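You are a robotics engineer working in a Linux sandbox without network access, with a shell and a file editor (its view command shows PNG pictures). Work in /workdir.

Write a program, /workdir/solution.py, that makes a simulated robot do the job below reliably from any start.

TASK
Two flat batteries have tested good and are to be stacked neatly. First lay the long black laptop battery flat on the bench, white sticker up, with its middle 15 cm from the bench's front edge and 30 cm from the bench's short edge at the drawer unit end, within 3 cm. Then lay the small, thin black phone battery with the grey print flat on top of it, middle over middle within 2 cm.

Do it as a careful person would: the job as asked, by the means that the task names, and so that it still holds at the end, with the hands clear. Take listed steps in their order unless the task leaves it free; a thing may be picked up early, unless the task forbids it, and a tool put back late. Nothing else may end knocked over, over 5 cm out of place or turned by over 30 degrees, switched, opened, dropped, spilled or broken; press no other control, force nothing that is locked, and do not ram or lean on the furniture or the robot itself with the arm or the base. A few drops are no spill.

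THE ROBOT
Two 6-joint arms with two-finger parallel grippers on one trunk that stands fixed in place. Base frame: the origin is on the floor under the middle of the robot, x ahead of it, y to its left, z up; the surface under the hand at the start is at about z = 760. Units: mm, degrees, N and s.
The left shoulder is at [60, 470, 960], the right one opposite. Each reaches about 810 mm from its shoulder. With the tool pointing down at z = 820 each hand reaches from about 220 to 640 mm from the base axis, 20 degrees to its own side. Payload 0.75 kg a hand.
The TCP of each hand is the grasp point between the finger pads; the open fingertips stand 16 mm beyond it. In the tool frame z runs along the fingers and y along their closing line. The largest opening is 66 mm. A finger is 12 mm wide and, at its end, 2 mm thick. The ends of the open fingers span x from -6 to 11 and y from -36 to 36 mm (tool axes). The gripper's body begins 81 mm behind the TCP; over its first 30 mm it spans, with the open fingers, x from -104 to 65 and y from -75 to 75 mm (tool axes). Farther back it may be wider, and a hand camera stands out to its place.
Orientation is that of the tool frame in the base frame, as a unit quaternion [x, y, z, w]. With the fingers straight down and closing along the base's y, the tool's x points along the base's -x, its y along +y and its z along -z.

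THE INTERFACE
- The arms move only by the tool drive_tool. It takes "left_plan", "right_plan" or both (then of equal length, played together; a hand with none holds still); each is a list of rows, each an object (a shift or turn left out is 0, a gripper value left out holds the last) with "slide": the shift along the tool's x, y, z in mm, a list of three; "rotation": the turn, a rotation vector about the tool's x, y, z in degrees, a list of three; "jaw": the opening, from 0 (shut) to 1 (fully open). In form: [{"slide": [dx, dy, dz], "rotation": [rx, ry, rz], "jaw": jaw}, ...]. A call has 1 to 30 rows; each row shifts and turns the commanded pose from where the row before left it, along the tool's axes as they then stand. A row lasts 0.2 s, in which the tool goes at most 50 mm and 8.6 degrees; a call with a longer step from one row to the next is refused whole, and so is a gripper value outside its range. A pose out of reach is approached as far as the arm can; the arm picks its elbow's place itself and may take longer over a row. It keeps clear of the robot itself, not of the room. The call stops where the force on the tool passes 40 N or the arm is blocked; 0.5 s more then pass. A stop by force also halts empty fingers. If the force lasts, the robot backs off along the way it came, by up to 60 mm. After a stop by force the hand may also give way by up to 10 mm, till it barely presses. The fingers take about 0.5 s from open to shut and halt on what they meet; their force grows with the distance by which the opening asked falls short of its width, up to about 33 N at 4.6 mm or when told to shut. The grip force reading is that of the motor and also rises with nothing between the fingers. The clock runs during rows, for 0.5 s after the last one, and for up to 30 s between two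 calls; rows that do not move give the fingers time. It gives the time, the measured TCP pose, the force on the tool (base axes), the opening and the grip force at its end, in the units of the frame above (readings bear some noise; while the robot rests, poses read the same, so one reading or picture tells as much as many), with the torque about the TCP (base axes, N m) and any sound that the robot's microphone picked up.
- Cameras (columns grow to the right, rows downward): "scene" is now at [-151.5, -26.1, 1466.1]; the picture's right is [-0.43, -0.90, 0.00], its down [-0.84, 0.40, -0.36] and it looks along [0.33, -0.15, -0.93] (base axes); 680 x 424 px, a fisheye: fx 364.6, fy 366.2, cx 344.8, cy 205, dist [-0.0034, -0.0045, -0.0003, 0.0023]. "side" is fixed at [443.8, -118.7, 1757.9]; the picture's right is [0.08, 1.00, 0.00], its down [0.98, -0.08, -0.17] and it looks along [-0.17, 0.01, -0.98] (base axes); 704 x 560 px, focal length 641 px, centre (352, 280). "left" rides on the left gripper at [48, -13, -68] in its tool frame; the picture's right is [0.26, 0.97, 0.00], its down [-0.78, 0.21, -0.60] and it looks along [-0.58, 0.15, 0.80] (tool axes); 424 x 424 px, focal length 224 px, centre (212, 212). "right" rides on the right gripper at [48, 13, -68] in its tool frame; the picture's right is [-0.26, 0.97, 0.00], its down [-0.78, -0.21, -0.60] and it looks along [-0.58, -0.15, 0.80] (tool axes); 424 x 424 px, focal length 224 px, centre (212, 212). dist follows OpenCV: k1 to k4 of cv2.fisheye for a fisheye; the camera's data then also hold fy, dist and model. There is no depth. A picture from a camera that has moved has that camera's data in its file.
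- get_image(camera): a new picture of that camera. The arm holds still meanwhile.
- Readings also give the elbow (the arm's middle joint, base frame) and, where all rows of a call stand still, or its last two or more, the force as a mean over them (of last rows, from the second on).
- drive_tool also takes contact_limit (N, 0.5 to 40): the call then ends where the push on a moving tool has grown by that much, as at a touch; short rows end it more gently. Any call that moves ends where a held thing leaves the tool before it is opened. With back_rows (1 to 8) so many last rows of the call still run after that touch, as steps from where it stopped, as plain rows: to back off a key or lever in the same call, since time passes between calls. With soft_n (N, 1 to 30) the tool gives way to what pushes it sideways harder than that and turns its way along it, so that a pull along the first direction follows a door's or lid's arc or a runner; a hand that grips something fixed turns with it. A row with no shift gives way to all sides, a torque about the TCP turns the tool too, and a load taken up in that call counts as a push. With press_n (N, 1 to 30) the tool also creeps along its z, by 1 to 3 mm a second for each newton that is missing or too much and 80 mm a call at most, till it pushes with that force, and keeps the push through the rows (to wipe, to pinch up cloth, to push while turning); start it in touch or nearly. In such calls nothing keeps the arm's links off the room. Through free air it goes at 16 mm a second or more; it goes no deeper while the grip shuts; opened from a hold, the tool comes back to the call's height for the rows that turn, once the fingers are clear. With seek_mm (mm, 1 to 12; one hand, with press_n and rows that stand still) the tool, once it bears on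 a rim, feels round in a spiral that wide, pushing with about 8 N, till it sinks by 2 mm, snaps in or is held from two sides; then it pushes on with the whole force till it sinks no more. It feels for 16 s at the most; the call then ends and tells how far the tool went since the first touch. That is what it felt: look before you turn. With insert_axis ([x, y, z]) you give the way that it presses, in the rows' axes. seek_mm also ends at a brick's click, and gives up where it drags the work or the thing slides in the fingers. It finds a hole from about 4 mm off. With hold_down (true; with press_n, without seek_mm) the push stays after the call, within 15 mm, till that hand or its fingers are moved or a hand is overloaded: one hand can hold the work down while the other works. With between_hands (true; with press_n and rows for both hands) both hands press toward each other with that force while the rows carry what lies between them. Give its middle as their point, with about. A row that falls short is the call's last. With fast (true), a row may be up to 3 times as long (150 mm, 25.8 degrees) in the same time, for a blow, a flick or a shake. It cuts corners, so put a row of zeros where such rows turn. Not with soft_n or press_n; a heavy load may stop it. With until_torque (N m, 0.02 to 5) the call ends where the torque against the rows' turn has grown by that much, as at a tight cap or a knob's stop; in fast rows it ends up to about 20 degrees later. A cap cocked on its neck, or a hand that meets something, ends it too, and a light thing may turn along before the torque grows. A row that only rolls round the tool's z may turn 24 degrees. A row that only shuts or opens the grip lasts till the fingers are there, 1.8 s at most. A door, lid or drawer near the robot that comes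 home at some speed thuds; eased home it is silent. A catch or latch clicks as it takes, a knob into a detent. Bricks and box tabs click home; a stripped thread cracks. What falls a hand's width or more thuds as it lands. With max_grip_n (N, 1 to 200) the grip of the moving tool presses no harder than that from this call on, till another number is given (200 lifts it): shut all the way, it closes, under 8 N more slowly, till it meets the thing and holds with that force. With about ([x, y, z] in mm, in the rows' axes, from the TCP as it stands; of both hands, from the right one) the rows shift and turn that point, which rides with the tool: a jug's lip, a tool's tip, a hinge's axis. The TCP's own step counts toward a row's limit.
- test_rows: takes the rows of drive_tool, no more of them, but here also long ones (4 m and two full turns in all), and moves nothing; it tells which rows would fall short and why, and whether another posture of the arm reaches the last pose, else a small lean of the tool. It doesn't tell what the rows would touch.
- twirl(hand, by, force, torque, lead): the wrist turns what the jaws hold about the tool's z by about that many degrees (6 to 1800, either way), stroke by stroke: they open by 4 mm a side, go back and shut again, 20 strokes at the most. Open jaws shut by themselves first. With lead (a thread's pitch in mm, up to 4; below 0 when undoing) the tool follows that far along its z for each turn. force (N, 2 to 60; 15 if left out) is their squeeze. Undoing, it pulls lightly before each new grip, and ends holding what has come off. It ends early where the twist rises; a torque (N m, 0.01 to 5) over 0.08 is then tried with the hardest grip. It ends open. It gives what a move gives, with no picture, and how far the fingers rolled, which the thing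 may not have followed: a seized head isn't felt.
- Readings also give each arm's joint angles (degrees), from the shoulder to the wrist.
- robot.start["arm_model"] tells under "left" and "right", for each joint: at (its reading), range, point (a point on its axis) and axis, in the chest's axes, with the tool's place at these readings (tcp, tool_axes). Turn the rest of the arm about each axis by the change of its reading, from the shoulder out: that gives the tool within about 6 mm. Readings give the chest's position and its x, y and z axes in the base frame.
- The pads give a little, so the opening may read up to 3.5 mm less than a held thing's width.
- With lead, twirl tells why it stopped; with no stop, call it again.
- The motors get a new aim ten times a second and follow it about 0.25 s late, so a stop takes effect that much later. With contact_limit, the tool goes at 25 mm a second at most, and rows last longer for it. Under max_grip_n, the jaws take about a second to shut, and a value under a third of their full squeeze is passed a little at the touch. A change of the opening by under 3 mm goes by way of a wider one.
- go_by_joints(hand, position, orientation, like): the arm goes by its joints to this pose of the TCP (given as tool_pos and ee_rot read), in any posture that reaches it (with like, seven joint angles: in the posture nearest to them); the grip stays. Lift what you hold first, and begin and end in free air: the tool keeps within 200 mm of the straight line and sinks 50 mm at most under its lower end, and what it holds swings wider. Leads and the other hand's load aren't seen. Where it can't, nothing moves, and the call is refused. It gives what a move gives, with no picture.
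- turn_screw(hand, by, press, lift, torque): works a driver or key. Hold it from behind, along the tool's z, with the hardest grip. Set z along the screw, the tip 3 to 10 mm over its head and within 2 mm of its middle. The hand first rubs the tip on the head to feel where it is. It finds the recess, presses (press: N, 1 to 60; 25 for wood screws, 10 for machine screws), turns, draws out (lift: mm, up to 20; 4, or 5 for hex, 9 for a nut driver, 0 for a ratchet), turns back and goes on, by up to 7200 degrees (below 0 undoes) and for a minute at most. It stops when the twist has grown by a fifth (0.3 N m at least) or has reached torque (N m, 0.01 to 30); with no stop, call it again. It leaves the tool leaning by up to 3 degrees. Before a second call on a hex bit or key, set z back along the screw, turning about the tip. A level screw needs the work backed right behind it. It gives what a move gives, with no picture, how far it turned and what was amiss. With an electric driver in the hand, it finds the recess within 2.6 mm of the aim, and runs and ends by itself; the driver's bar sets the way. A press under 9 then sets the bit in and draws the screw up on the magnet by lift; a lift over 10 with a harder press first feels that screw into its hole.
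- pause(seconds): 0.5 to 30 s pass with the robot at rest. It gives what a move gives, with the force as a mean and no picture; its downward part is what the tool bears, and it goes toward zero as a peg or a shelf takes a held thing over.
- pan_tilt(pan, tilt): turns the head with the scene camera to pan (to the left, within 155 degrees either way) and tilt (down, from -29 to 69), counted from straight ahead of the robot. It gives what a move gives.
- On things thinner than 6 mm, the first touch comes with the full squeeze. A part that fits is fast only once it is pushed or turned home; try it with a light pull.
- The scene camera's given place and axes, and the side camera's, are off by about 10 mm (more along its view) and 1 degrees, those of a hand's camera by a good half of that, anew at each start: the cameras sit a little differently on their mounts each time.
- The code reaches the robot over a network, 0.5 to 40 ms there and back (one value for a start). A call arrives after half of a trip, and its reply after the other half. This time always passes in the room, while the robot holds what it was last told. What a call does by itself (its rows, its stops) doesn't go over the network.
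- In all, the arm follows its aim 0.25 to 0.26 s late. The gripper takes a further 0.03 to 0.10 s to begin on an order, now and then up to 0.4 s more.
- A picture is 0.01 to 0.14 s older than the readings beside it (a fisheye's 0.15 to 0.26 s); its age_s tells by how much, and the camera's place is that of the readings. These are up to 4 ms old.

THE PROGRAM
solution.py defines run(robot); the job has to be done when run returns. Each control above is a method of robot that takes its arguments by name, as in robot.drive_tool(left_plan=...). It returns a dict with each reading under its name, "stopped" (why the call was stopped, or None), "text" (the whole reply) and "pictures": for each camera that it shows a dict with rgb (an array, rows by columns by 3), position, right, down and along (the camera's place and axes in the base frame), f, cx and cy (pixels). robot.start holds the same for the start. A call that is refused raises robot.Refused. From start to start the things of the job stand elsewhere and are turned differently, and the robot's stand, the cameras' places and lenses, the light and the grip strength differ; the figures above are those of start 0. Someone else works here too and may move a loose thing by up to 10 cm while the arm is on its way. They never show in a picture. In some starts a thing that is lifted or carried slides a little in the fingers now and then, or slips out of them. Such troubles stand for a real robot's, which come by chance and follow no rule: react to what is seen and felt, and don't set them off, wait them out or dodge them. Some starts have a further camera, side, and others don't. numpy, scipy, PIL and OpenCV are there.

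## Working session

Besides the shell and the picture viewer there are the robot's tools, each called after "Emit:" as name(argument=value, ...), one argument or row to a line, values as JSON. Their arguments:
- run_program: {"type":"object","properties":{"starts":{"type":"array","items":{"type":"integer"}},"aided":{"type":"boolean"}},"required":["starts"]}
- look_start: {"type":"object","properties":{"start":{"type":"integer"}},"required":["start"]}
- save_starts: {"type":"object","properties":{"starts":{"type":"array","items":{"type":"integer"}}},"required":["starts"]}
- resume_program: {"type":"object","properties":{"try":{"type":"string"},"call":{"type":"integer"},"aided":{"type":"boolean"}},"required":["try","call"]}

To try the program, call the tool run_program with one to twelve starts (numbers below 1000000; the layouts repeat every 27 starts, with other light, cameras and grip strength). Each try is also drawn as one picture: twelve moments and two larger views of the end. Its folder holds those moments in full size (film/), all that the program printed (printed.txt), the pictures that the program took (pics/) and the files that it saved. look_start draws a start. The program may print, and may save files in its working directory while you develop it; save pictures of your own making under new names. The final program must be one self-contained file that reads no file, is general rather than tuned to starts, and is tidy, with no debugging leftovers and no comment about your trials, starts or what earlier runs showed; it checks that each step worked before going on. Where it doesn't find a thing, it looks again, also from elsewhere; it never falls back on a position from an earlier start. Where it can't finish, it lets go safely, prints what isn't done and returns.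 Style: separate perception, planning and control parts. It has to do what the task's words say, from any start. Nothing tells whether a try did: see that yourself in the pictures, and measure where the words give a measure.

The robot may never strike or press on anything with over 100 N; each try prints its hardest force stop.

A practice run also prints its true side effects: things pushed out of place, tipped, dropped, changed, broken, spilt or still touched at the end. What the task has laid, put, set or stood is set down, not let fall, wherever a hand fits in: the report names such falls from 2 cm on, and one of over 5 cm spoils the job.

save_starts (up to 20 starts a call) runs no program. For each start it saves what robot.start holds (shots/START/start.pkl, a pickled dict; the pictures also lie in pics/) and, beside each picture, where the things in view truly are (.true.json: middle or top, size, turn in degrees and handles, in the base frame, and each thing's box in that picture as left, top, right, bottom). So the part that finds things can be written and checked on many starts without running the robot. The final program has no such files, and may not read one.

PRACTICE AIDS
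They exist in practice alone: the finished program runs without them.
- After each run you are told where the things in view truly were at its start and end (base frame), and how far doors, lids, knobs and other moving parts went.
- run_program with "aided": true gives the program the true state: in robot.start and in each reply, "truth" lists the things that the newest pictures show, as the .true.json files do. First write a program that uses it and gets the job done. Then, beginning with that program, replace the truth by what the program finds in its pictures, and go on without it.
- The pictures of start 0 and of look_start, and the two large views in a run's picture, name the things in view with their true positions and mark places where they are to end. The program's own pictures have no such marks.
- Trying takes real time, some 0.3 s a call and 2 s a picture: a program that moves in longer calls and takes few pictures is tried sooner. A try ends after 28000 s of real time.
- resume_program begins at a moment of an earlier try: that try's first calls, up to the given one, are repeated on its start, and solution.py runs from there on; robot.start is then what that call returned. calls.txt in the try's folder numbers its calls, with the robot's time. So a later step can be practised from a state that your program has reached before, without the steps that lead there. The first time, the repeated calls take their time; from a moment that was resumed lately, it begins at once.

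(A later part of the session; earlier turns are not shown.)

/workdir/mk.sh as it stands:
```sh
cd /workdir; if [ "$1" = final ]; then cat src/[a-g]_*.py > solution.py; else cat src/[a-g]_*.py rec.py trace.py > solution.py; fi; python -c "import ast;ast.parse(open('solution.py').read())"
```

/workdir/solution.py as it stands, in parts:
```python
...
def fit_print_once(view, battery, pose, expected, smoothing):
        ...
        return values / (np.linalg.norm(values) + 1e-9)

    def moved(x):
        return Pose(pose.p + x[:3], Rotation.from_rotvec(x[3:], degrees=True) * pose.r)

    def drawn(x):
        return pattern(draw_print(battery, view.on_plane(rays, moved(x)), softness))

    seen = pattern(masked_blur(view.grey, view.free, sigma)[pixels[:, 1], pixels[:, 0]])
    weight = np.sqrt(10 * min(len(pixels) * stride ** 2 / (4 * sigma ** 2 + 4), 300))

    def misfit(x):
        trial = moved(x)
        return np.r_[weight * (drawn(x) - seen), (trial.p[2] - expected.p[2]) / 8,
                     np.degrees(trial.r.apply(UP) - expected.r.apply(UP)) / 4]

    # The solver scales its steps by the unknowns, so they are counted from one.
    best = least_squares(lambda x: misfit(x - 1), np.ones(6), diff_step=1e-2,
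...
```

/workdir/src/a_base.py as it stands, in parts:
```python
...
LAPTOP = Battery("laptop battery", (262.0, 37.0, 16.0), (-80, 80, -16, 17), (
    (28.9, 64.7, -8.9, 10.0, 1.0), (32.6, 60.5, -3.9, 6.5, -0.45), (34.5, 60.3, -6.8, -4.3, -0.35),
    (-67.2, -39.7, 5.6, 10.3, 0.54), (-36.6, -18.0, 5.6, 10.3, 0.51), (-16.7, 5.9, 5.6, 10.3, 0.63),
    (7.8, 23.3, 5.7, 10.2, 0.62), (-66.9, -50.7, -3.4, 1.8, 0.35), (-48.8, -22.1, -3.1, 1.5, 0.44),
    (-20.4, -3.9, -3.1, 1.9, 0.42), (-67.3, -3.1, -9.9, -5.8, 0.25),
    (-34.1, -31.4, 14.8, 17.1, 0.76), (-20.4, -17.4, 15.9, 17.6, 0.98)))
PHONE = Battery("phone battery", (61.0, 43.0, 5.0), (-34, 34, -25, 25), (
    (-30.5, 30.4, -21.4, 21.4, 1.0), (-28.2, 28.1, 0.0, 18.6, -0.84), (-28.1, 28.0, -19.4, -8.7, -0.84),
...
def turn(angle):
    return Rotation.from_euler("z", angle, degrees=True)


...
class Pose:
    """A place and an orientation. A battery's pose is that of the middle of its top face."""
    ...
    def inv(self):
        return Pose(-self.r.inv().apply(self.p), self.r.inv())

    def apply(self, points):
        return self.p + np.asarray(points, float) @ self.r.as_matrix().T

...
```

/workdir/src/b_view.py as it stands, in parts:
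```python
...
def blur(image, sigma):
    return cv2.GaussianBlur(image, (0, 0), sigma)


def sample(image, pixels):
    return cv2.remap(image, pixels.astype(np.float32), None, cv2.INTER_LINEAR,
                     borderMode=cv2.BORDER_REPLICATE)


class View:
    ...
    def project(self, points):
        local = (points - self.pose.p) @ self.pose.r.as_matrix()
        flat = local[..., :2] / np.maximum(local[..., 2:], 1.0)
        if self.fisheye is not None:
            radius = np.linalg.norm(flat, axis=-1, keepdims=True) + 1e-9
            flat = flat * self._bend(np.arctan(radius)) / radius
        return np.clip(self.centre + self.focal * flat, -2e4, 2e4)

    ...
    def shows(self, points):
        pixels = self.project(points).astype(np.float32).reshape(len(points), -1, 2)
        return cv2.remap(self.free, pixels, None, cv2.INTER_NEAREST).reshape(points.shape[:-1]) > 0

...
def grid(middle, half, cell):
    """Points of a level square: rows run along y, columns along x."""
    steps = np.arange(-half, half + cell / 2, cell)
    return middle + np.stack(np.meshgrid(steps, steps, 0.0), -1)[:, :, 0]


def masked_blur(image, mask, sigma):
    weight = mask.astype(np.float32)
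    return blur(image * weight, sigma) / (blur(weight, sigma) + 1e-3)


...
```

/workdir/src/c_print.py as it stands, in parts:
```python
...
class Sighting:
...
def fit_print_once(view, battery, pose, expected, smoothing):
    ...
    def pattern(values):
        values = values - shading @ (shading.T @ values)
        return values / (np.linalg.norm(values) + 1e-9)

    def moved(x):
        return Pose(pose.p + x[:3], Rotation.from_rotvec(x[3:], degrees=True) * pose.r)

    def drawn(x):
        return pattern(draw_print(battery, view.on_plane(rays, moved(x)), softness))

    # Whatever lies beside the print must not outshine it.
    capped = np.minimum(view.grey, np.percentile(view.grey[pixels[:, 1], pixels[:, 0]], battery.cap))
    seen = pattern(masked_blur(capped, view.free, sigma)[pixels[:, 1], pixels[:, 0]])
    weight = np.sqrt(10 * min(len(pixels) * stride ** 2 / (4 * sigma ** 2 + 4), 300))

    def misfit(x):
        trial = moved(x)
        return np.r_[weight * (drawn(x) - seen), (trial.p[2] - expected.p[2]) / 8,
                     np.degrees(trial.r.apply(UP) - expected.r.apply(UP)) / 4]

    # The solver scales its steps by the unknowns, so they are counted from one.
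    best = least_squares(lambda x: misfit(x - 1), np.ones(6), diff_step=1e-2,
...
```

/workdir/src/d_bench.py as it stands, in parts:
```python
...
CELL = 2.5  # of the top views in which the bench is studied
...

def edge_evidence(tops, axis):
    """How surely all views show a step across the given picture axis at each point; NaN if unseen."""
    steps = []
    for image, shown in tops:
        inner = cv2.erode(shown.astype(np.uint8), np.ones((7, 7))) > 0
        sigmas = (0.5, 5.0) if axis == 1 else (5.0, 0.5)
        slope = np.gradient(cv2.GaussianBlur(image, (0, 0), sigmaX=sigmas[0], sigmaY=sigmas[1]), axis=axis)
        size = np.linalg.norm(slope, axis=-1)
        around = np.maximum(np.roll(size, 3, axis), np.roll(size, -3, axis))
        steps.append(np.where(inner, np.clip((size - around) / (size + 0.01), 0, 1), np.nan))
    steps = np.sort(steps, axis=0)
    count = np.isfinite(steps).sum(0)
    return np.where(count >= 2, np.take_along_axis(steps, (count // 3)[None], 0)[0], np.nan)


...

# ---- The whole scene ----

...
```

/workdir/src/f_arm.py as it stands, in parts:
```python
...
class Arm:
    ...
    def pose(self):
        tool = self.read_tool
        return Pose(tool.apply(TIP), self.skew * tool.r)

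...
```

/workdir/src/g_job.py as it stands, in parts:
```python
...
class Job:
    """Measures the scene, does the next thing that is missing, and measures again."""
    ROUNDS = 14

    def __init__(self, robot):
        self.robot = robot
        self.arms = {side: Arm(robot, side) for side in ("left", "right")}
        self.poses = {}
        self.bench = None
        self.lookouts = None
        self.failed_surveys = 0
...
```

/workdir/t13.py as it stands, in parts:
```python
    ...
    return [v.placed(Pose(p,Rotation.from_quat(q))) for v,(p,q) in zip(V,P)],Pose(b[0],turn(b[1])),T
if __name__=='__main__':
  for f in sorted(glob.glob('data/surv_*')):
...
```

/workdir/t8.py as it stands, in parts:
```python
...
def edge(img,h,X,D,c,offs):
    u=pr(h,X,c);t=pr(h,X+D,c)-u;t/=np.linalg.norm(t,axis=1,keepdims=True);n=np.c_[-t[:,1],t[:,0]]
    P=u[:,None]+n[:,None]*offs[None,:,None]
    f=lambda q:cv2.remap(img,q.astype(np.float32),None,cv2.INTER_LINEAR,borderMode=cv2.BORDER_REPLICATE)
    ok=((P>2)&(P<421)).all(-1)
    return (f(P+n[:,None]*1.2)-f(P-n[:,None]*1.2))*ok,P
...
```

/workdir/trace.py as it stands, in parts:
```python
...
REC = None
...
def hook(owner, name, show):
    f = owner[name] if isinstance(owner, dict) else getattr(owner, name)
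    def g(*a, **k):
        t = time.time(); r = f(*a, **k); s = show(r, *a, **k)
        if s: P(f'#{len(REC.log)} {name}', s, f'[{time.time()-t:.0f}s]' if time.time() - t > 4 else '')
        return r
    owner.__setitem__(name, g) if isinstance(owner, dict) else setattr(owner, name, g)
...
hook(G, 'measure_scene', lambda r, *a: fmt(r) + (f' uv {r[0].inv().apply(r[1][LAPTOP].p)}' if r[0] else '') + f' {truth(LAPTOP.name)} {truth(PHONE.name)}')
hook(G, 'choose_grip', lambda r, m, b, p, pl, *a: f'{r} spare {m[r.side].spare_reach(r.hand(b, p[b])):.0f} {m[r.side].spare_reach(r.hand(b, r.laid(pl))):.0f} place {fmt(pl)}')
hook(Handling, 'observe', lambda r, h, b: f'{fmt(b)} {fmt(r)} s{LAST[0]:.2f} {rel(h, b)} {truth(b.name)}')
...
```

```bash
cd /workdir && python - <<'EOF'
s=open('src/c_print.py').read()
s=s.replace('''    # Whatever lies beside the print must not outshine it.
    capped = np.minimum(view.grey, np.percentile(view.grey[pixels[:, 1], pixels[:, 0]], battery.cap))
    seen = pattern(masked_blur(capped, view.free, sigma)[pixels[:, 1], pixels[:, 0]])
''','''    seen = pattern(masked_blur(view.grey, view.free, sigma)[pixels[:, 1], pixels[:, 0]])
''')
open('src/c_print.py','w').write(s)
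s=open('src/a_base.py').read()
s=s.replace('(-34, 34, -25, 25)','(-30, 30, -21, 21)')
open('src/a_base.py','w').write(s)
s=open('src/d_bench.py').read()
a=s.index('def edge_evidence'); b=s.index('# ---- The whole scene')
s=s[:a]+'''def blur_along(image, axis, along, across=0.01):
    sigmas = (across, along) if axis == 0 else (along, across)
    return cv2.GaussianBlur(image.astype(np.float32), (0, 0), sigmaX=sigmas[0], sigmaY=sigmas[1])


def edge_evidence(tops, axis):
    """How surely the views show an edge along the given picture axis at each point; NaN if unseen."""
    steps, across = [], 1 - axis
    for image, shown in tops:
        inner = cv2.erode(shown.astype(np.uint8), np.ones((7, 7))) > 0
        size = np.linalg.norm(np.gradient(blur_along(image, axis, 5.0, 0.5), axis=across), axis=-1)
        around = np.maximum(np.roll(size, 3, across), np.roll(size, -3, across))
        steps.append(np.where(inner, np.clip((size - around) / (size + 0.01), 0, 1), np.nan))
    steps = np.sort(steps, axis=0)
    count = np.isfinite(steps).sum(0)
    return np.where(count >= 2, np.take_along_axis(steps, (count // 3)[None], 0)[0], np.nan)


def agreement(tops, axis):
    """How alike the views are along the given picture axis, which they are on the bench top only."""
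    details = []
    for image, shown in tops:
        fine, coarse = (blur_along(image.mean(-1) * shown, axis, sigma) / (blur_along(shown, axis, sigma) + 1e-3)
                        for sigma in (1, 6))
        detail = (fine - coarse) * shown
        details.append(np.where(shown, detail / (np.sqrt(blur_along(detail ** 2, axis, 10)) + 0.005), np.nan))
    products = np.array([a * b for a, b in itertools.combinations(details, 2)])
    count = np.isfinite(products).sum(0)
    return np.where(count > 0, np.nansum(products, axis=0) / np.maximum(count, 1), np.nan)


def line_scores(evidence, axis, cell):
    """The mean evidence along the stretch that starts at each point; stretches little seen lose."""
    def ahead(values):
        kernel = np.ones((length, 1) if axis == 0 else (1, length))
        return cv2.filter2D(values.astype(np.float32), -1, kernel, anchor=(0, 0), borderType=cv2.BORDER_CONSTANT)

    length = int(325 / cell)
    return ahead(np.nan_to_num(evidence)) / (ahead(np.isfinite(evidence)) + length / 4)


def find_corner(views, inside):
    """The corner at the right end of the bench's front edge, given a point on the bench; or None.

    The pose's x leads in from the front edge and its y in from the short edge. These edges are the
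    long lines at which the views cease to agree, unlike shadows, floor joints or the robot's deck.
    """
    images = [np.log(blur(view.rgb, 0.6) + 12) for view in views]

    def top_views(yaw, cell):
        points = Pose(inside, turn(yaw)).apply(grid(np.zeros(3), 450, cell))
        return points, [(sample(image, view.project(points)), view.shows(points))
                        for view, image in zip(views, images)]

    def edges(tops, cell):
        """Scores of the front and the short edge for each corner before and right of inside."""
        return np.array([line_scores(edge_evidence(tops, axis), axis, cell) for axis in (0, 1)])[
            :, :int(420 / cell), :int(420 / cell)]

    def best_yaw(yaws, cell):
        return max(yaws, key=lambda yaw: edges(top_views(yaw, cell)[1], cell).prod(0).max())

    yaw = best_yaw(best_yaw(np.arange(-74, 45, 2.0), 2 * CELL) + np.arange(-2, 2.1, 0.5), CELL)
    points, tops = top_views(yaw, CELL)
    lines = edges(tops, CELL)
    alike = [line_scores(agreement(tops, axis), axis, CELL) for axis in (0, 1)]
    steps = np.array([np.mean([np.roll(alike[axis], -k, 1 - axis) - np.roll(alike[axis], k, 1 - axis)
                               for k in (2, 3, 4)], axis=0) for axis in (0, 1)])
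    scores = lines * np.maximum(steps[:, :lines.shape[1], :lines.shape[2]], 0)
    row, column = np.unravel_index(scores.prod(0).argmax(), scores.shape[1:])
    DEBUG[:] = [lines[:, row, column], steps[:, row, column], scores, row, column]
    return Pose(points[row, column], turn(yaw)) if scores[:, row, column].min() > 0.04 else None
DEBUG = []


'''+s[b:]
open('src/d_bench.py','w').write(s)
s=open('t13.py').read()
s=s.replace("[:2])\n","[:2],*DEBUG[:2],'runner-up %.2f'%ru())\n").replace("if __name__","def ru():\n    p=DEBUG[2].prod(0); m=p.max(); r,c=DEBUG[3:]; p[max(r-3,0):r+4,max(c-3,0):c+4]=0; return p.max()/m\nif __name__")
open('t13.py','w').write(s)
EOF
time python t13.py
```

```text
008_start0_000 z 777 [-1.5 -1.5] [0.54 0.47] [0.54 0.58] runner-up 0.16
008_start13_000 z 775 [-2.4  -1.54] [0.61 0.46] [0.35 0.38] runner-up 0.05
008_start15_000 z 775 [-0.5  0. ] [0.61 0.37] [0.43 0.62] runner-up 0.11
008_start2_000 z 774 [ 0. -1.] [0.55 0.3 ] [0.39 0.57] runner-up 0.09
008_start3_000 z 774 None [0.09 0.09] [0.32 0.63] runner-up 0.88
008_start7_000 z 776 [-3.11 -0.4 ] [0.5  0.42] [0.35 0.66] runner-up 0.05
010_start0_021 z 775 [-1.5 -4. ] [0.49 0.38] [0.62 0.64] runner-up 0.05
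010_start0_063 z 775 [-2.5 -0.5] [0.46 0.38] [0.6  0.59] runner-up 0.24
010_start0_103 z 775 [-2.5 -1.5] [0.48 0.42] [0.58 0.6 ] runner-up 0.13
010_start0_143 z 775 [ 0.5 -1.5] [0.51 0.41] [0.57 0.6 ] runner-up 0.11
010_start0_197 z 774 [-2. -4.] [0.47 0.36] [0.57 0.64] runner-up 0.19
010_start13_021 z 772 [-4.9  -1.54] [0.6  0.36] [0.28 0.38] runner-up 0.04
010_start13_066 z 773 [-3.28 -2.25] [0.59 0.46] [0.32 0.43] runner-up 0.06
010_start13_085 z 772 [-6.74 -2.6 ] [0.58 0.46] [0.25 0.4 ] runner-up 0.04
010_start13_132 z 772 [-2.62 -0.83] [0.6  0.45] [0.37 0.43] runner-up 0.05
010_start13_189 z 775 [-2.62 -5.83] [0.59 0.39] [0.28 0.4 ] runner-up 0.05
010_start7_021 z 776 [-0.61 -2.9 ] [0.53 0.46] [0.4  0.49] runner-up 0.07
010_start7_063 z 776 [-3.33 -2.63] [0.59 0.43] [0.51 0.46] runner-up 0.09
010_start7_107 z 777 [-0.83 -5.13] [0.55 0.44] [0.44 0.5 ] runner-up 0.08
010_start7_154 z 777 [-2.95 -3.99] [0.59 0.43] [0.48 0.53] runner-up 0.07
real	0m48.883s
user	0m48.268s
sys	0m1.531s
```

```bash
cd /workdir && python - <<'EOF'
s=open('src/d_bench.py').read()
s=s.replace("    DEBUG[:] = [lines[:, row, column], steps[:, row, column], scores, row, column]\n","").replace("DEBUG = []\n","")
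open('src/d_bench.py','w').write(s)
s=open('t13.py').read()
s=s.replace(",*DEBUG[:2],'runner-up %.2f'%ru()","")
open('t13.py','w').write(s)
s=open('trace.py').read()
s=s.replace("hook(G, 'choose_grip'","""def dump_survey(r, V, tips, guesses):
    T = {}
    for x in [REC.start] + [a for n, k, a in REC.log]: T.update({t['name']: t for t in x.get('truth', [])})
    pickle.dump(dict(views=[dict(rgb=v.rgb.astype(np.uint8), free=v.free, p=v.pose.p, q=v.pose.r.as_quat(), focal=v.focal, centre=v.centre) for v in V], tips=tips, truth=T,
                     guesses={b.name: (g.p, g.yaw) for b, g in guesses.items()}), open(f'surv_{len(REC.log):03d}.pkl', 'wb'))
    if r[0] and 'bench end' in T and LAPTOP.name in T:
        yaw = T['bench end']['yaw'] + 90; C = Pose(np.array(T['bench end']['top']) + turn(yaw).apply([-200, -280, 0]), turn(yaw))
        return f"uverr {(r[0].inv().apply(r[1][LAPTOP].p) - C.inv().apply(T[LAPTOP.name]['centre']))[:2]}"
hook(G, 'measure_scene', dump_survey)
hook(G, 'choose_grip'""")
open('trace.py','w').write(s)
s=open('src/g_job.py').read()
s=s.replace("ROUNDS = 14","ROUNDS = 8")
open('src/g_job.py','w').write(s)
EOF
sh mk.sh
```

```text
(no output)
```

Emit:
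run_program(
  starts=[1,2,3,4,17,19,25,26,16,11],
  aided=true,
)

```text
start 1: the program ran to its end; ended at 151 s after 118 calls; force stops 1, the hardest at 40 N; side effects: none; picture: runs/011_start1/film.png
truly, at the start (base frame, mm): laptop battery middle [488.0, -207.0, 768.0], turned -90.0 degrees; bench end top [400.0, -140.0, 760.0], turned -90.0 degrees; phone battery middle [294.0, 62.0, 762.0], turned -171.0 degrees; second network plug middle [417.0, 40.0, 765.0], turned -90.0 degrees; first network plug middle [417.0, 80.0, 765.0], turned -90.0 degrees; blue patch lead middle [477.0, 23.0, 763.0]; print key middle [617.0, -390.0, 831.0], slid to -0.0 (shut 0.0, open 2.0); blue memory bundle middle [506.0, 162.0, 785.0], turned -114.0 degrees; label printer middle [655.0, -362.0, 802.0], turned -90.0 degrees; black banana plug middle [596.0, -7.0, 795.0], turned -166.0 degrees; green memory bundle middle [520.0, 185.0, 770.0], turned -126.0 degrees; meter dial middle [604.0, 38.0, 800.0], turned to -60.0 degrees (shut -60.0, open 60.0); cable test key middle [562.0, 156.0, 785.0], slid to -0.0 (shut 0.0, open 2.0); red test lead middle [587.0, 104.0, 788.0]; clear memory tray middle [522.0, 183.0, 768.0], turned -126.0 degrees; multimeter middle [602.0, 44.0, 778.0], turned -166.0 degrees
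truly, at the end (base frame, mm): laptop battery middle [352.0, -119.0, 768.0], turned -91.0 degrees; bench end top [400.0, -140.0, 760.0], turned -90.0 degrees; phone battery middle [355.0, -118.0, 778.0], turned -92.0 degrees; monitor panel middle [746.0, 407.0, 950.0], turned to -0.0 degrees (shut 0.0, open 15.0); ashtray collar middle [670.0, 439.0, 847.0], turned -102.0 degrees
truly, parts that move: print key slides from 0 (shut) to 2 (open) mm: -0 at the start, -0 to -0 on the way, -0 at the end; meter dial turns from -60 (shut) to 60 (open) degrees: -60 at the start, -60 to -60 on the way, -60 at the end; cable test key slides from 0 (shut) to 2 (open) mm: -0 at the start, -0 to -0 on the way, -0 at the end; computer power button slides from 0 (shut) to 2 (open) mm: -0 at the start, -0 to -0 on the way, -0 at the end; monitor panel turns from 0 (shut) to 15 (open) degrees: -0 at the start, -0 to -0 on the way, -0 at the end; mouse main button slides from 0 (shut) to 1 (open) mm: -0 at the start, -0 to -0 on the way, -0 at the end
Done: the laptop battery lies 152 mm from the front edge and 300 mm from the short edge, the phone battery 3 mm off its middle.

start 2: the program ran to its end; ended at 241 s after 157 calls; force stops 1, the hardest at 40 N; side effects: none; picture: runs/011_start2/film.png
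truly, at the start (base frame, mm): laptop battery middle [520.0, -159.0, 768.0], turned -90.0 degrees; bench end top [450.0, -90.0, 760.0], turned -90.0 degrees; phone battery middle [355.0, 133.0, 762.0], turned -107.0 degrees; first network plug middle [467.0, 130.0, 765.0], turned -90.0 degrees; second network plug middle [467.0, 90.0, 765.0], turned -90.0 degrees; print key middle [667.0, -340.0, 831.0], slid to -0.0 (shut 0.0, open 2.0); blue patch lead middle [527.0, 73.0, 763.0]; blue memory bundle middle [556.0, 212.0, 785.0], turned -114.0 degrees; green memory bundle middle [570.0, 235.0, 770.0], turned -126.0 degrees; label printer middle [705.0, -312.0, 802.0], turned -90.0 degrees; clear memory tray middle [572.0, 233.0, 768.0], turned -126.0 degrees; cable test key middle [612.0, 206.0, 785.0], slid to -0.0 (shut 0.0, open 2.0); red test lead middle [637.0, 154.0, 788.0]; computer mouse middle [549.0, 322.0, 774.0], turned -102.0 degrees; red test probe middle [619.0, -65.0, 765.0], turned -93.0 degrees; meter dial middle [654.0, 88.0, 800.0], turned to -60.0 degrees (shut -60.0, open 60.0)
truly, at the end (base frame, mm): laptop battery middle [407.0, -65.0, 768.0], turned -87.0 degrees; bench end top [450.0, -90.0, 760.0], turned -90.0 degrees; phone battery middle [410.0, -68.0, 778.0], turned 96.0 degrees; monitor panel middle [796.0, 457.0, 950.0], turned to -0.0 degrees (shut 0.0, open 15.0)
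truly, parts that move: print key slides from 0 (shut) to 2 (open) mm: -0 at the start, -0 to -0 on the way, -0 at the end; cable test key slides from 0 (shut) to 2 (open) mm: -0 at the start, -0 to -0 on the way, -0 at the end; meter dial turns from -60 (shut) to 60 (open) degrees: -60 at the start, -60 to -60 on the way, -60 at the end; computer power button slides from 0 (shut) to 2 (open) mm: -0 at the start, -0 to -0 on the way, -0 at the end; monitor panel turns from 0 (shut) to 15 (open) degrees: -0 at the start, -0 to -0 on the way, -0 at the end; top drawer slides from 0 (shut) to 400 (open) mm: 0 at the start, 0 to 0 on the way, 0 at the end; mouse main button slides from 0 (shut) to 1 (open) mm: -0 at the start, -0 to -0 on the way, -0 at the end; mouse wheel turns from 0 (shut) to 360 (open) degrees: 0 at the start, 0 to 0 on the way, 0 at the end
Setback: the phone battery has been moved.
Done: the laptop battery lies 155 mm from the front edge and 305 mm from the short edge, the phone battery 5 mm off its middle.

start 3: the program ran to its end; ended at 183 s after 125 calls; force stops 1, the hardest at 40 N; side effects: none; picture: runs/011_start3/film.png
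truly, at the start (base frame, mm): laptop battery middle [461.0, -79.0, 768.0], turned -90.0 degrees; bench end top [400.0, -40.0, 760.0], turned -90.0 degrees; phone battery middle [312.0, 189.0, 762.0], turned -46.0 degrees; second network plug middle [417.0, 140.0, 765.0], turned -90.0 degrees; first network plug middle [417.0, 180.0, 765.0], turned -90.0 degrees; blue patch lead middle [477.0, 123.0, 763.0]; blue memory bundle middle [506.0, 261.0, 785.0], turned -114.0 degrees; green memory bundle middle [520.0, 285.0, 770.0], turned -126.0 degrees; cable test key middle [562.0, 256.0, 785.0], slid to -0.0 (shut 0.0, open 2.0); clear memory tray middle [523.0, 283.0, 768.0], turned -126.0 degrees; meter dial middle [604.0, 138.0, 800.0], turned to -60.0 degrees (shut -60.0, open 60.0); red test lead middle [588.0, 204.0, 788.0]; multimeter middle [602.0, 144.0, 778.0], turned -166.0 degrees; computer mouse middle [499.0, 372.0, 774.0], turned -102.0 degrees; cable tester middle [586.0, 263.0, 772.0], turned -136.0 degrees; red test probe middle [569.0, -15.0, 765.0], turned -93.0 degrees
truly, at the end (base frame, mm): laptop battery middle [351.0, -19.0, 768.0], turned -95.0 degrees; bench end top [400.0, -40.0, 760.0], turned -90.0 degrees; phone battery middle [352.0, -22.0, 778.0], turned -95.0 degrees; monitor panel middle [747.0, 507.0, 950.0], turned to -0.0 degrees (shut 0.0, open 15.0)
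truly, parts that move: cable test key slides from 0 (shut) to 2 (open) mm: -0 at the start, -0 to -0 on the way, -0 at the end; meter dial turns from -60 (shut) to 60 (open) degrees: -60 at the start, -60 to -60 on the way, -60 at the end; monitor panel turns from 0 (shut) to 15 (open) degrees: -0 at the start, -0 to -0 on the way, -0 at the end; print key slides from 0 (shut) to 2 (open) mm: -0 at the start, -0 to -0 on the way, -0 at the end; computer power button slides from 0 (shut) to 2 (open) mm: -0 at the start, -0 to -0 on the way, -0 at the end; mouse main button slides from 0 (shut) to 1 (open) mm: -0 at the start, -0 to -0 on the way, -0 at the end; mouse menu button slides from 0 (shut) to 1 (open) mm: -0 at the start, -0 to -0 on the way, -0 at the end; first network plug latch slides from 0 (shut) to 1 (open) mm: -0 at the start, -0 to -0 on the way, -0 at the end
Done: the laptop battery lies 153 mm from the front edge and 302 mm from the short edge, the phone battery 1 mm off its middle.

start 4: the program ran to its end; ended at 386 s after 251 calls; force stops 0; side effects: none; picture: runs/011_start4/film.png
truly, at the start (base frame, mm): laptop battery middle [557.0, -171.0, 768.0], turned -135.0 degrees; bench end top [537.0, -99.0, 760.0], turned -135.0 degrees; phone battery middle [629.0, 99.0, 762.0], turned 76.0 degrees; print key middle [514.0, -429.0, 831.0], slid to -0.0 (shut 0.0, open 2.0); second network plug middle [677.0, 16.0, 765.0], turned -135.0 degrees; label printer middle [561.0, -436.0, 802.0], turned -135.0 degrees; first network plug middle [705.0, 45.0, 765.0], turned -135.0 degrees; red test probe middle [675.0, -201.0, 765.0], turned -138.0 degrees; black test probe middle [690.0, -223.0, 765.0], turned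 -138.0 degrees; blue patch lead middle [707.0, -38.0, 763.0]; computer power button middle [667.0, -434.0, 796.0], slid to -0.0 (shut 0.0, open 2.0); black test lead middle [752.0, -203.0, 774.0]; black banana plug middle [771.0, -143.0, 795.0], turned 149.0 degrees
truly, at the end (base frame, mm): laptop battery middle [516.0, -49.0, 768.0], turned -135.0 degrees; bench end top [537.0, -99.0, 760.0], turned -135.0 degrees; phone battery middle [629.0, 99.0, 762.0], turned 76.0 degrees; print key middle [514.0, -429.0, 831.0], slid to -0.0 (shut 0.0, open 2.0)
truly, parts that move: print key slides from 0 (shut) to 2 (open) mm: -0 at the start, -0 to -0 on the way, -0 at the end; computer power button slides from 0 (shut) to 2 (open) mm: -0 at the start, -0 to -0 on the way, -0 at the end; meter dial turns from -60 (shut) to 60 (open) degrees: -60 at the start, -60 to -60 on the way, -60 at the end; top drawer slides from 0 (shut) to 400 (open) mm: 0 at the start, 0 to 0 on the way, 0 at the end; cable test key slides from 0 (shut) to 2 (open) mm: -0 at the start, -0 to -0 on the way, -0 at the end
Setback: the phone battery was not where it had been seen.
Setback: the phone battery was not where it had been seen.
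Setback: the phone battery was not where it had been seen.
Setback: the phone battery was not where it had been seen.
Setback: the phone battery was not where it had been seen.
Setback: the phone battery was not where it had been seen.
Setback: the phone battery was not where it had been seen.
Not done.

start 17: the program ran to its end; ended at 179 s after 127 calls; force stops 0; side effects: none; picture: runs/011_start17/film.png
truly, at the start (base frame, mm): laptop battery middle [556.0, -197.0, 768.0], turned -135.0 degrees; bench end top [537.0, -99.0, 760.0], turned -135.0 degrees; phone battery middle [609.0, 124.0, 762.0], turned -158.0 degrees; print key middle [514.0, -429.0, 831.0], slid to -0.0 (shut 0.0, open 2.0); label printer middle [561.0, -436.0, 802.0], turned -135.0 degrees; red test probe middle [675.0, -201.0, 765.0], turned -138.0 degrees; second network plug middle [677.0, 16.0, 765.0], turned -135.0 degrees; black test probe middle [690.0, -223.0, 765.0], turned -138.0 degrees; first network plug middle [705.0, 45.0, 765.0], turned -135.0 degrees; blue patch lead middle [707.0, -38.0, 763.0]; black test lead middle [752.0, -203.0, 774.0]; computer power button middle [667.0, -434.0, 796.0], slid to -0.0 (shut 0.0, open 2.0); black banana plug middle [771.0, -144.0, 795.0], turned 149.0 degrees
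truly, at the end (base frame, mm): laptop battery middle [511.0, -54.0, 768.0], turned -137.0 degrees; bench end top [537.0, -99.0, 760.0], turned -135.0 degrees; phone battery middle [513.0, -56.0, 778.0], turned 134.0 degrees; print key middle [514.0, -429.0, 831.0], slid to -0.0 (shut 0.0, open 2.0)
truly, parts that move: print key slides from 0 (shut) to 2 (open) mm: -0 at the start, -0 to -0 on the way, -0 at the end; computer power button slides from 0 (shut) to 2 (open) mm: -0 at the start, -0 to -0 on the way, -0 at the end; meter dial turns from -60 (shut) to 60 (open) degrees: -60 at the start, -60 to -60 on the way, -60 at the end; top drawer slides from 0 (shut) to 400 (open) mm: 0 at the start, 0 to 0 on the way, 0 at the end; cable test key slides from 0 (shut) to 2 (open) mm: -0 at the start, -0 to -0 on the way, -0 at the end; second network plug latch slides from 0 (shut) to 1 (open) mm: -0 at the start, -0 to -0 on the way, -0 at the end; first network plug latch slides from 0 (shut) to 1 (open) mm: -0 at the start, -0 to -0 on the way, -0 at the end; mouse main button slides from 0 (shut) to 1 (open) mm: -0 at the start, -0 to -0 on the way, -0 at the end
Done: the laptop battery lies 148 mm from the front edge and 293 mm from the short edge, the phone battery 5 mm off its middle.

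start 19: the program ran to its end; ended at 459 s after 277 calls; force stops 0; side effects: none; picture: runs/011_start19/film.png
truly, at the start (base frame, mm): laptop battery middle [553.0, -181.0, 768.0], turned -135.0 degrees; bench end top [537.0, -99.0, 760.0], turned -135.0 degrees; phone battery middle [637.0, 114.0, 762.0], turned 28.0 degrees; print key middle [514.0, -429.0, 831.0], slid to -0.0 (shut 0.0, open 2.0); second network plug middle [677.0, 16.0, 765.0], turned -135.0 degrees
truly, at the end (base frame, mm): laptop battery middle [510.0, -49.0, 768.0], turned 47.0 degrees; bench end top [537.0, -99.0, 760.0], turned -135.0 degrees; phone battery middle [637.0, 114.0, 762.0], turned 28.0 degrees; print key middle [514.0, -429.0, 831.0], slid to -0.0 (shut 0.0, open 2.0)
truly, parts that move: print key slides from 0 (shut) to 2 (open) mm: -0 at the start, -0 to -0 on the way, -0 at the end; computer power button slides from 0 (shut) to 2 (open) mm: -0 at the start, -0 to -0 on the way, -0 at the end; meter dial turns from -60 (shut) to 60 (open) degrees: -60 at the start, -60 to -60 on the way, -60 at the end; top drawer slides from 0 (shut) to 400 (open) mm: 0 at the start, 0 to 0 on the way, 0 at the end; cable test key slides from 0 (shut) to 2 (open) mm: -0 at the start, -0 to -0 on the way, -0 at the end
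Setback: the phone battery was not where it had been seen.
Setback: the phone battery was not where it had been seen.
Setback: the phone battery was not where it had been seen.
Setback: the phone battery was not where it had been seen.
Setback: the phone battery was not where it had been seen.
Setback: the phone battery was not where it had been seen.
Not done.

start 25: the program ran to its end; ended at 357 s after 220 calls; force stops 0; side effects: none; picture: runs/011_start25/film.png
truly, at the start (base frame, mm): laptop battery middle [547.0, -186.0, 768.0], turned -135.0 degrees; bench end top [537.0, -99.0, 760.0], turned -135.0 degrees; phone battery middle [630.0, 101.0, 762.0], turned -157.0 degrees; print key middle [514.0, -429.0, 831.0], slid to -0.0 (shut 0.0, open 2.0); label printer middle [561.0, -436.0, 802.0], turned -135.0 degrees; red test probe middle [675.0, -201.0, 765.0], turned -138.0 degrees; black test probe middle [690.0, -223.0, 765.0], turned -138.0 degrees; second network plug middle [677.0, 16.0, 765.0], turned -135.0 degrees; computer power button middle [667.0, -434.0, 796.0], slid to -0.0 (shut 0.0, open 2.0); blue patch lead middle [707.0, -38.0, 763.0]; black test lead middle [752.0, -203.0, 774.0]
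truly, at the end (base frame, mm): laptop battery middle [517.0, -48.0, 768.0], turned -137.0 degrees; bench end top [537.0, -99.0, 760.0], turned -135.0 degrees; phone battery middle [630.0, 101.0, 762.0], turned -157.0 degrees; print key middle [514.0, -429.0, 831.0], slid to -0.0 (shut 0.0, open 2.0)
truly, parts that move: print key slides from 0 (shut) to 2 (open) mm: -0 at the start, -0 to -0 on the way, -0 at the end; computer power button slides from 0 (shut) to 2 (open) mm: -0 at the start, -0 to -0 on the way, -0 at the end; meter dial turns from -60 (shut) to 60 (open) degrees: -60 at the start, -60 to -60 on the way, -60 at the end; top drawer slides from 0 (shut) to 400 (open) mm: 0 at the start, 0 to 0 on the way, 0 at the end; cable test key slides from 0 (shut) to 2 (open) mm: -0 at the start, -0 to -0 on the way, -0 at the end
Setback: the laptop battery and the bench's edges were not all seen.
Setback: the laptop battery and the bench's edges were not all seen.
Setback: the phone battery was not where it had been seen.
Setback: the phone battery was not where it had been seen.
Setback: the phone battery was not where it had been seen.
Setback: the phone battery was not where it had been seen.
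Setback: the phone battery was not where it had been seen.
Not done.

start 26: the program ran to its end; ended at 426 s after 275 calls; force stops 0; side effects: none; picture: runs/011_start26/film.png
truly, at the start (base frame, mm): laptop battery middle [569.0, -206.0, 768.0], turned -135.0 degrees; bench end top [537.0, -99.0, 760.0], turned -135.0 degrees; phone battery middle [608.0, 116.0, 762.0], turned -80.0 degrees; print key middle [514.0, -429.0, 831.0], slid to -0.0 (shut 0.0, open 2.0); label printer middle [561.0, -436.0, 802.0], turned -135.0 degrees; red test probe middle [675.0, -201.0, 765.0], turned -138.0 degrees; black test probe middle [690.0, -223.0, 765.0], turned -138.0 degrees; second network plug middle [677.0, 16.0, 765.0], turned -135.0 degrees
truly, at the end (base frame, mm): laptop battery middle [518.0, -49.0, 768.0], turned -137.0 degrees; bench end top [537.0, -99.0, 760.0], turned -135.0 degrees; phone battery middle [608.0, 116.0, 762.0], turned -80.0 degrees; print key middle [514.0, -429.0, 831.0], slid to -0.0 (shut 0.0, open 2.0)
truly, parts that move: print key slides from 0 (shut) to 2 (open) mm: -0 at the start, -0 to -0 on the way, -0 at the end; computer power button slides from 0 (shut) to 2 (open) mm: -0 at the start, -0 to -0 on the way, -0 at the end; meter dial turns from -60 (shut) to 60 (open) degrees: -60 at the start, -60 to -60 on the way, -60 at the end; top drawer slides from 0 (shut) to 400 (open) mm: 0 at the start, 0 to 0 on the way, 0 at the end; cable test key slides from 0 (shut) to 2 (open) mm: -0 at the start, -0 to -0 on the way, -0 at the end
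Setback: the laptop battery slipped out of the fingers.
Setback: the phone battery has been moved.
Setback: the phone battery was not where it had been seen.
Setback: the phone battery was not where it had been seen.
Setback: the phone battery was not where it had been seen.
Setback: the phone battery was not where it had been seen.
Setback: the phone battery was not where it had been seen.
Not done.

start 16: the program ran to its end; ended at 389 s after 244 calls; force stops 0; side effects: none; picture: runs/011_start16/film.png
truly, at the start (base frame, mm): laptop battery middle [553.0, -192.0, 768.0], turned -135.0 degrees; bench end top [537.0, -99.0, 760.0], turned -135.0 degrees; phone battery middle [631.0, 165.0, 762.0], turned 59.0 degrees; print key middle [514.0, -429.0, 831.0], slid to -0.0 (shut 0.0, open 2.0); label printer middle [561.0, -436.0, 802.0], turned -135.0 degrees; red test probe middle [675.0, -201.0, 765.0], turned -138.0 degrees; black test probe middle [690.0, -223.0, 765.0], turned -138.0 degrees; second network plug middle [677.0, 16.0, 765.0], turned -135.0 degrees; black test lead middle [752.0, -203.0, 774.0]; first network plug middle [705.0, 45.0, 765.0], turned -135.0 degrees; blue patch lead middle [707.0, -38.0, 763.0]; black banana plug middle [771.0, -144.0, 795.0], turned 149.0 degrees; red banana plug middle [801.0, -162.0, 795.0], turned 149.0 degrees; usb stick middle [752.0, -433.0, 832.0], turned -135.0 degrees; meter dial middle [808.0, -117.0, 800.0], turned to -60.0 degrees (shut -60.0, open 60.0); white tablet cable usb plug middle [809.0, -230.0, 764.0], turned -120.0 degrees
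truly, at the end (base frame, mm): laptop battery middle [517.0, -44.0, 768.0], turned -137.0 degrees; bench end top [537.0, -99.0, 760.0], turned -135.0 degrees; phone battery middle [631.0, 165.0, 762.0], turned 59.0 degrees
truly, parts that move: print key slides from 0 (shut) to 2 (open) mm: -0 at the start, -0 to -0 on the way, -0 at the end; meter dial turns from -60 (shut) to 60 (open) degrees: -60 at the start, -60 to -60 on the way, -60 at the end; computer power button slides from 0 (shut) to 2 (open) mm: -0 at the start, -0 to -0 on the way, -0 at the end; top drawer slides from 0 (shut) to 400 (open) mm: 0 at the start, 0 to 0 on the way, 0 at the end; cable test key slides from 0 (shut) to 2 (open) mm: -0 at the start, -0 to -0 on the way, -0 at the end
Setback: the phone battery was not where it had been seen.
Setback: the phone battery was not where it had been seen.
Setback: the phone battery was not where it had been seen.
Setback: the phone battery was not where it had been seen.
Setback: the phone battery was not where it had been seen.
Setback: the phone battery was not where it had been seen.
Setback: the phone battery was not where it had been seen.
Not done.

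start 11: the program ran to its end; ended at 357 s after 241 calls; force stops 1, the hardest at 40 N; side effects: none; picture: runs/011_start11/film.png
truly, at the start (base frame, mm): laptop battery middle [485.0, -108.0, 768.0], turned -90.0 degrees; bench end top [400.0, -40.0, 760.0], turned -90.0 degrees; phone battery middle [289.0, 189.0, 762.0], turned 100.0 degrees; first network plug middle [417.0, 180.0, 765.0], turned -90.0 degrees; second network plug middle [417.0, 140.0, 765.0], turned -90.0 degrees; blue memory bundle middle [506.0, 261.0, 785.0], turned -114.0 degrees; blue patch lead middle [477.0, 123.0, 763.0]; green memory bundle middle [520.0, 285.0, 770.0], turned -126.0 degrees; cable test key middle [562.0, 256.0, 785.0], slid to -0.0 (shut 0.0, open 2.0); clear memory tray middle [523.0, 283.0, 768.0], turned -126.0 degrees; red test lead middle [588.0, 204.0, 788.0]; meter dial middle [604.0, 138.0, 800.0], turned to -60.0 degrees (shut -60.0, open 60.0); black banana plug middle [596.0, 93.0, 795.0], turned -166.0 degrees; computer mouse middle [499.0, 372.0, 774.0], turned -102.0 degrees; cable tester middle [586.0, 263.0, 772.0], turned -136.0 degrees; multimeter middle [602.0, 144.0, 778.0], turned -166.0 degrees
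truly, at the end (base frame, mm): laptop battery middle [354.0, -17.0, 768.0], turned -91.0 degrees; bench end top [400.0, -40.0, 760.0], turned -90.0 degrees; phone battery middle [355.0, -21.0, 778.0], turned 89.0 degrees; monitor panel middle [747.0, 507.0, 950.0], turned to -0.0 degrees (shut 0.0, open 15.0)
truly, parts that move: cable test key slides from 0 (shut) to 2 (open) mm: -0 at the start, -0 to -0 on the way, -0 at the end; meter dial turns from -60 (shut) to 60 (open) degrees: -60 at the start, -60 to -60 on the way, -60 at the end; monitor panel turns from 0 (shut) to 15 (open) degrees: -0 at the start, -0 to -0 on the way, -0 at the end; print key slides from 0 (shut) to 2 (open) mm: -0 at the start, -0 to -0 on the way, -0 at the end; computer power button slides from 0 (shut) to 2 (open) mm: -0 at the start, -0 to -0 on the way, -0 at the end; mouse main button slides from 0 (shut) to 1 (open) mm: -0 at the start, -0 to -0 on the way, -0 at the end; first network plug latch slides from 0 (shut) to 1 (open) mm: -0 at the start, -0 to -0 on the way, -0 at the end; mouse menu button slides from 0 (shut) to 1 (open) mm: -0 at the start, -0 to -0 on the way, -0 at the end
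Setback: the laptop battery has been moved.
Setback: the laptop battery slipped out of the fingers.
Setback: the fingers did not get round the laptop battery.
Done: the laptop battery lies 152 mm from the front edge and 305 mm from the short edge, the phone battery 6 mm off its middle.
```

```bash
cd /workdir; cat > show.sh <<'EOF'
grep -v " move " runs/$1/out.txt | cut -c1-${4:-215} | sed -n "${2:-1},${3:-999}p"
EOF
sh show.sh 011_start4 15 36; sh show.sh 011_start16 15 30; grep -h uverr runs/011*/out.txt | sed 's/.*uverr//' | tr -d '\n'
```

```text
#62 set_jaws r 59.0 -> 58.8 at [515.5 -48.7 764.8] 
#64 set_jaws r 66.0 -> 65.8 at [513.9 -51.5 798.6] 
#73 measure_scene [([ 197.3 -155.6  760. ] y-44.5 t0.0), {laptop: ([512.8 -45.  768.4] y-134.4 t0.0)}] uv [147.5 300.    8.4] T[516.0, -49.0, 768.0] y-135 t0 T[629.0, 99.0, 762.0] y76 t0 [5s]
#73 measure_scene uverr [-2.3 -0.5] [5s]
#77 choose_grip Grip(side='right', heading=0, lean=18, twist=180) spare 114 48 place ([512.8 -45.  773.4] y-134.4 t0.0) 
#80 observe laptop ([512.8 -52.8 774.5] y-134.3 t0.0) s0.96 tip-top [ 4.4  4.1 79.1] hand [179.8  14.   -1.3] skew [-3.3  1.9 -0. ] T[516.0, -49.0, 768.0] y-135 t0 
#83 observe laptop ([514.7 -50.8 774.8] y-134.4 t0.0) s0.95 tip-top [-2.6  1.4 34.3] hand [180.   18.7   0.9] skew [-2.5  2.1 -0. ] T[516.0, -49.0, 768.0] y-135 t0 
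#84 set_jaws r 65.0 -> 65.8 at [511.9 -51.7 809.2] 
>> Setback: the phone battery was not where it had been seen.
#99 measure_scene [([ 194.  -155.8  760. ] y-44.5 t0.0), {laptop: ([513.  -45.1 768.3] y-134.4 t0.0)}] uv [150.  302.5   8.3] T[516.0, -49.0, 768.0] y-135 t0 T[629.0, 99.0, 762.0] y76 t0 [6s]
#99 measure_scene uverr [0.2 2. ] [6s]
#103 choose_grip Grip(side='right', heading=180, lean=18, twist=0) spare 142 48 place ([513.  -45.1 773.3] y-134.4 t0.0) 
#106 observe laptop ([513.  -52.6 774.7] y-134.4 t0.0) s0.95 tip-top [ 3.8  4.6 73.9] hand [179.9  14.4  -1. ] skew [-3.2  2.  -0. ] T[516.0, -49.0, 768.0] y-135 t0 
#109 observe laptop ([514.6 -50.4 774.7] y-134.4 t0.0) s0.94 tip-top [-4.8  0.3 31.7] hand [180.3  18.    1.2] skew [-2.2  2.4 -0. ] T[516.0, -49.0, 768.0] y-135 t0 
#110 set_jaws r 65.0 -> 65.8 at [511.4 -53.7 807.1] 
>> Setback: the phone battery was not where it had been seen.
#126 measure_scene [([ 196.8 -155.6  760. ] y-44.5 t0.0), {laptop: ([512.3 -45.  770.4] y-134.3 t0.0)}] uv [147.5 300.   10.4] T[516.0, -49.0, 768.0] y-135 t0 T[629.0, 99.0, 762.0] y76 t0 [9s]
#126 measure_scene uverr [-2.3 -0.5] [9s]
#130 choose_grip Grip(side='right', heading=0, lean=18, twist=180) spare 114 48 place ([512.3 -45.  775.4] y-134.3 t0.0) 
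#133 observe laptop ([512.9 -52.6 774.8] y-134.3 t0.0) s0.95 tip-top [ 5.5  6.1 78.2] hand [180.3  14.3  -0.8] skew [-3.2  2.  -0. ] T[516.0, -49.0, 768.0] y-135 t0 
#136 observe laptop ([514.3 -50.4 774.6] y-134.4 t0.0) s0.95 tip-top [-2.8 -0.4 34.8] hand [180.   18.4   1.1] skew [-2.2  2.5  0. ] T[516.0, -49.0, 768.0] y-135 t0 
#137 set_jaws r 65.0 -> 65.8 at [512.7 -52.8 809.5] 
#56 set_jaws r 59.0 -> 58.5 at [518.9 -52.5 757.1] 
#59 set_jaws r 66.0 -> 65.5 at [520.4 -52.2 806.1] 
#68 measure_scene [([ 202.4 -168.6  760. ] y-44.5 t0.0), {laptop: ([517.9 -54.5 776. ] y-136.8 t0.0)}] uv [145.  302.5  16. ] T[517.0, -44.0, 768.0] y-137 t0 T[631.0, 165.0, 762.0] y59 t0 [5s]
#68 measure_scene uverr [-2.  -2.2] [5s]
#72 choose_grip Grip(side='right', heading=180, lean=18, twist=0) spare 91 50 place ([517.9 -54.5 781. ] y-136.8 t0.0) 
#75 observe laptop ([518.7 -55.5 766.8] y-135.1 t0.0) s0.98 tip-top [ 1.   0.5 90.8] hand [178.2  20.9   1.6] skew [ 3.2 -0.7 -0. ] T[517.0, -44.0, 768.0] y-137 t0 
#77 observe laptop ([519.9 -53.2 768.1] y-134.8 t0.0) s0.93 tip-top [-5.6 -0.8 32.1] hand [179.6  18.2   0.4] skew [ 3.8 -1.2 -0. ] T[517.0, -44.0, 768.0] y-137 t0 
#78 set_jaws r 65.0 -> 65.5 at [516.6 -57.4 800.3] 
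>> Setback: the phone battery was not where it had been seen.
#94 measure_scene [([ 202.8 -165.7  760. ] y-45.5 t0.0), {laptop: ([518.4 -55.4 776.6] y-137.0 t0.0)}] uv [142.5 302.5  16.6] T[517.0, -44.0, 768.0] y-137 t0 T[631.0, 165.0, 762.0] y59 t0 [7s]
#94 measure_scene uverr [-4.5 -2.2] [7s]
#98 choose_grip Grip(side='right', heading=180, lean=18, twist=0) spare 94 51 place ([518.4 -55.4 781.6] y-137.0 t0.0) 
#101 observe laptop ([518.3 -55.2 766.3] y-135.2 t0.0) s0.98 tip-top [-1.3  0.1 91.8] hand [178.1  20.8   1.7] skew [ 3.3 -0.8 -0. ] T[517.0, -44.0, 768.0] y-137 t0 
#103 observe laptop ([519.7 -53.3 768. ] y-134.9 t0.0) s0.93 tip-top [-4.  -0.3 35.1] hand [179.6  18.6   0.2] skew [ 3.7 -1.1 -0. ] T[517.0, -44.0, 768.0] y-137 t0 
#104 set_jaws r 65.0 -> 65.5 at [517.2 -56.1 803.2] 
>> Setback: the phone battery was not where it had been seen.
 [-3.  -0.5] [8s] [-2. -1.]  [ 0.5 -1. ]  [ 0. -2.] [20s] [-2. -1.] [7s] [-3.  0.] [4s] [-3.  0.] [9s] [-1.5  2. ] [6s] [-1.5  2. ] [10s] [-2.1 -3.1] [15s] [-2.  -2.2] [5s] [-4.5 -2.2] [7s] [-2.  -2.2] [9s] [-2.  -2.2] [12s] [-2.  -2.2] [10s] [-2.  -2.2] [9s] [-4.5 -2.2] [10s] [-0.2 -1.6] [18s] [-3.   0.2] [5s] [-2.3 -0.9] [5s] [-36.8 -88.3] [9s] [ 1.3 -1. ] [5s] [-0.6  3.7] [17s] [-0.6  3.7] [12s] [-0.6  3.7] [14s] [-0.6  3.7] [12s] [-0.6  3.7] [11s] [-0.6  3.7] [11s] [-2.5 -1. ] [17s] [-3.  0.] [5s] [-3.  0.] [5s] [-2.  0.] [7s] [-1.1 -0.6] [15s] [2.7 3.1] [5s] [5.2 3.1] [10s] [2.7 0.6] [9s] [2.7 0.6] [8s] [2.7 0.6] [10s] [-0.8 -2. ] [7s] [-1.4 -0.8] [9s] [-3.7 -1.9] [8s] [-6.2  0.6] [7s] [-3.7  0.6] [7s] [-3.7 -1.9] [10s] [-3.7  0.6] [7s] [-3.7  0.6] [7s] [-1.   1.5] [21s] [1.5 1.5] [6s] [1.5 1.5] [8s] [-0.1 -0.7] [12s] [-2.3 -0.5] [5s] [0.2 2. ] [6s] [-2.3 -0.5] [9s] [-2.3  2. ] [12s] [-2.3  2. ] [11s] [-2.3 -0.5] [9s] [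 0.2 -0.5] [7s]
```

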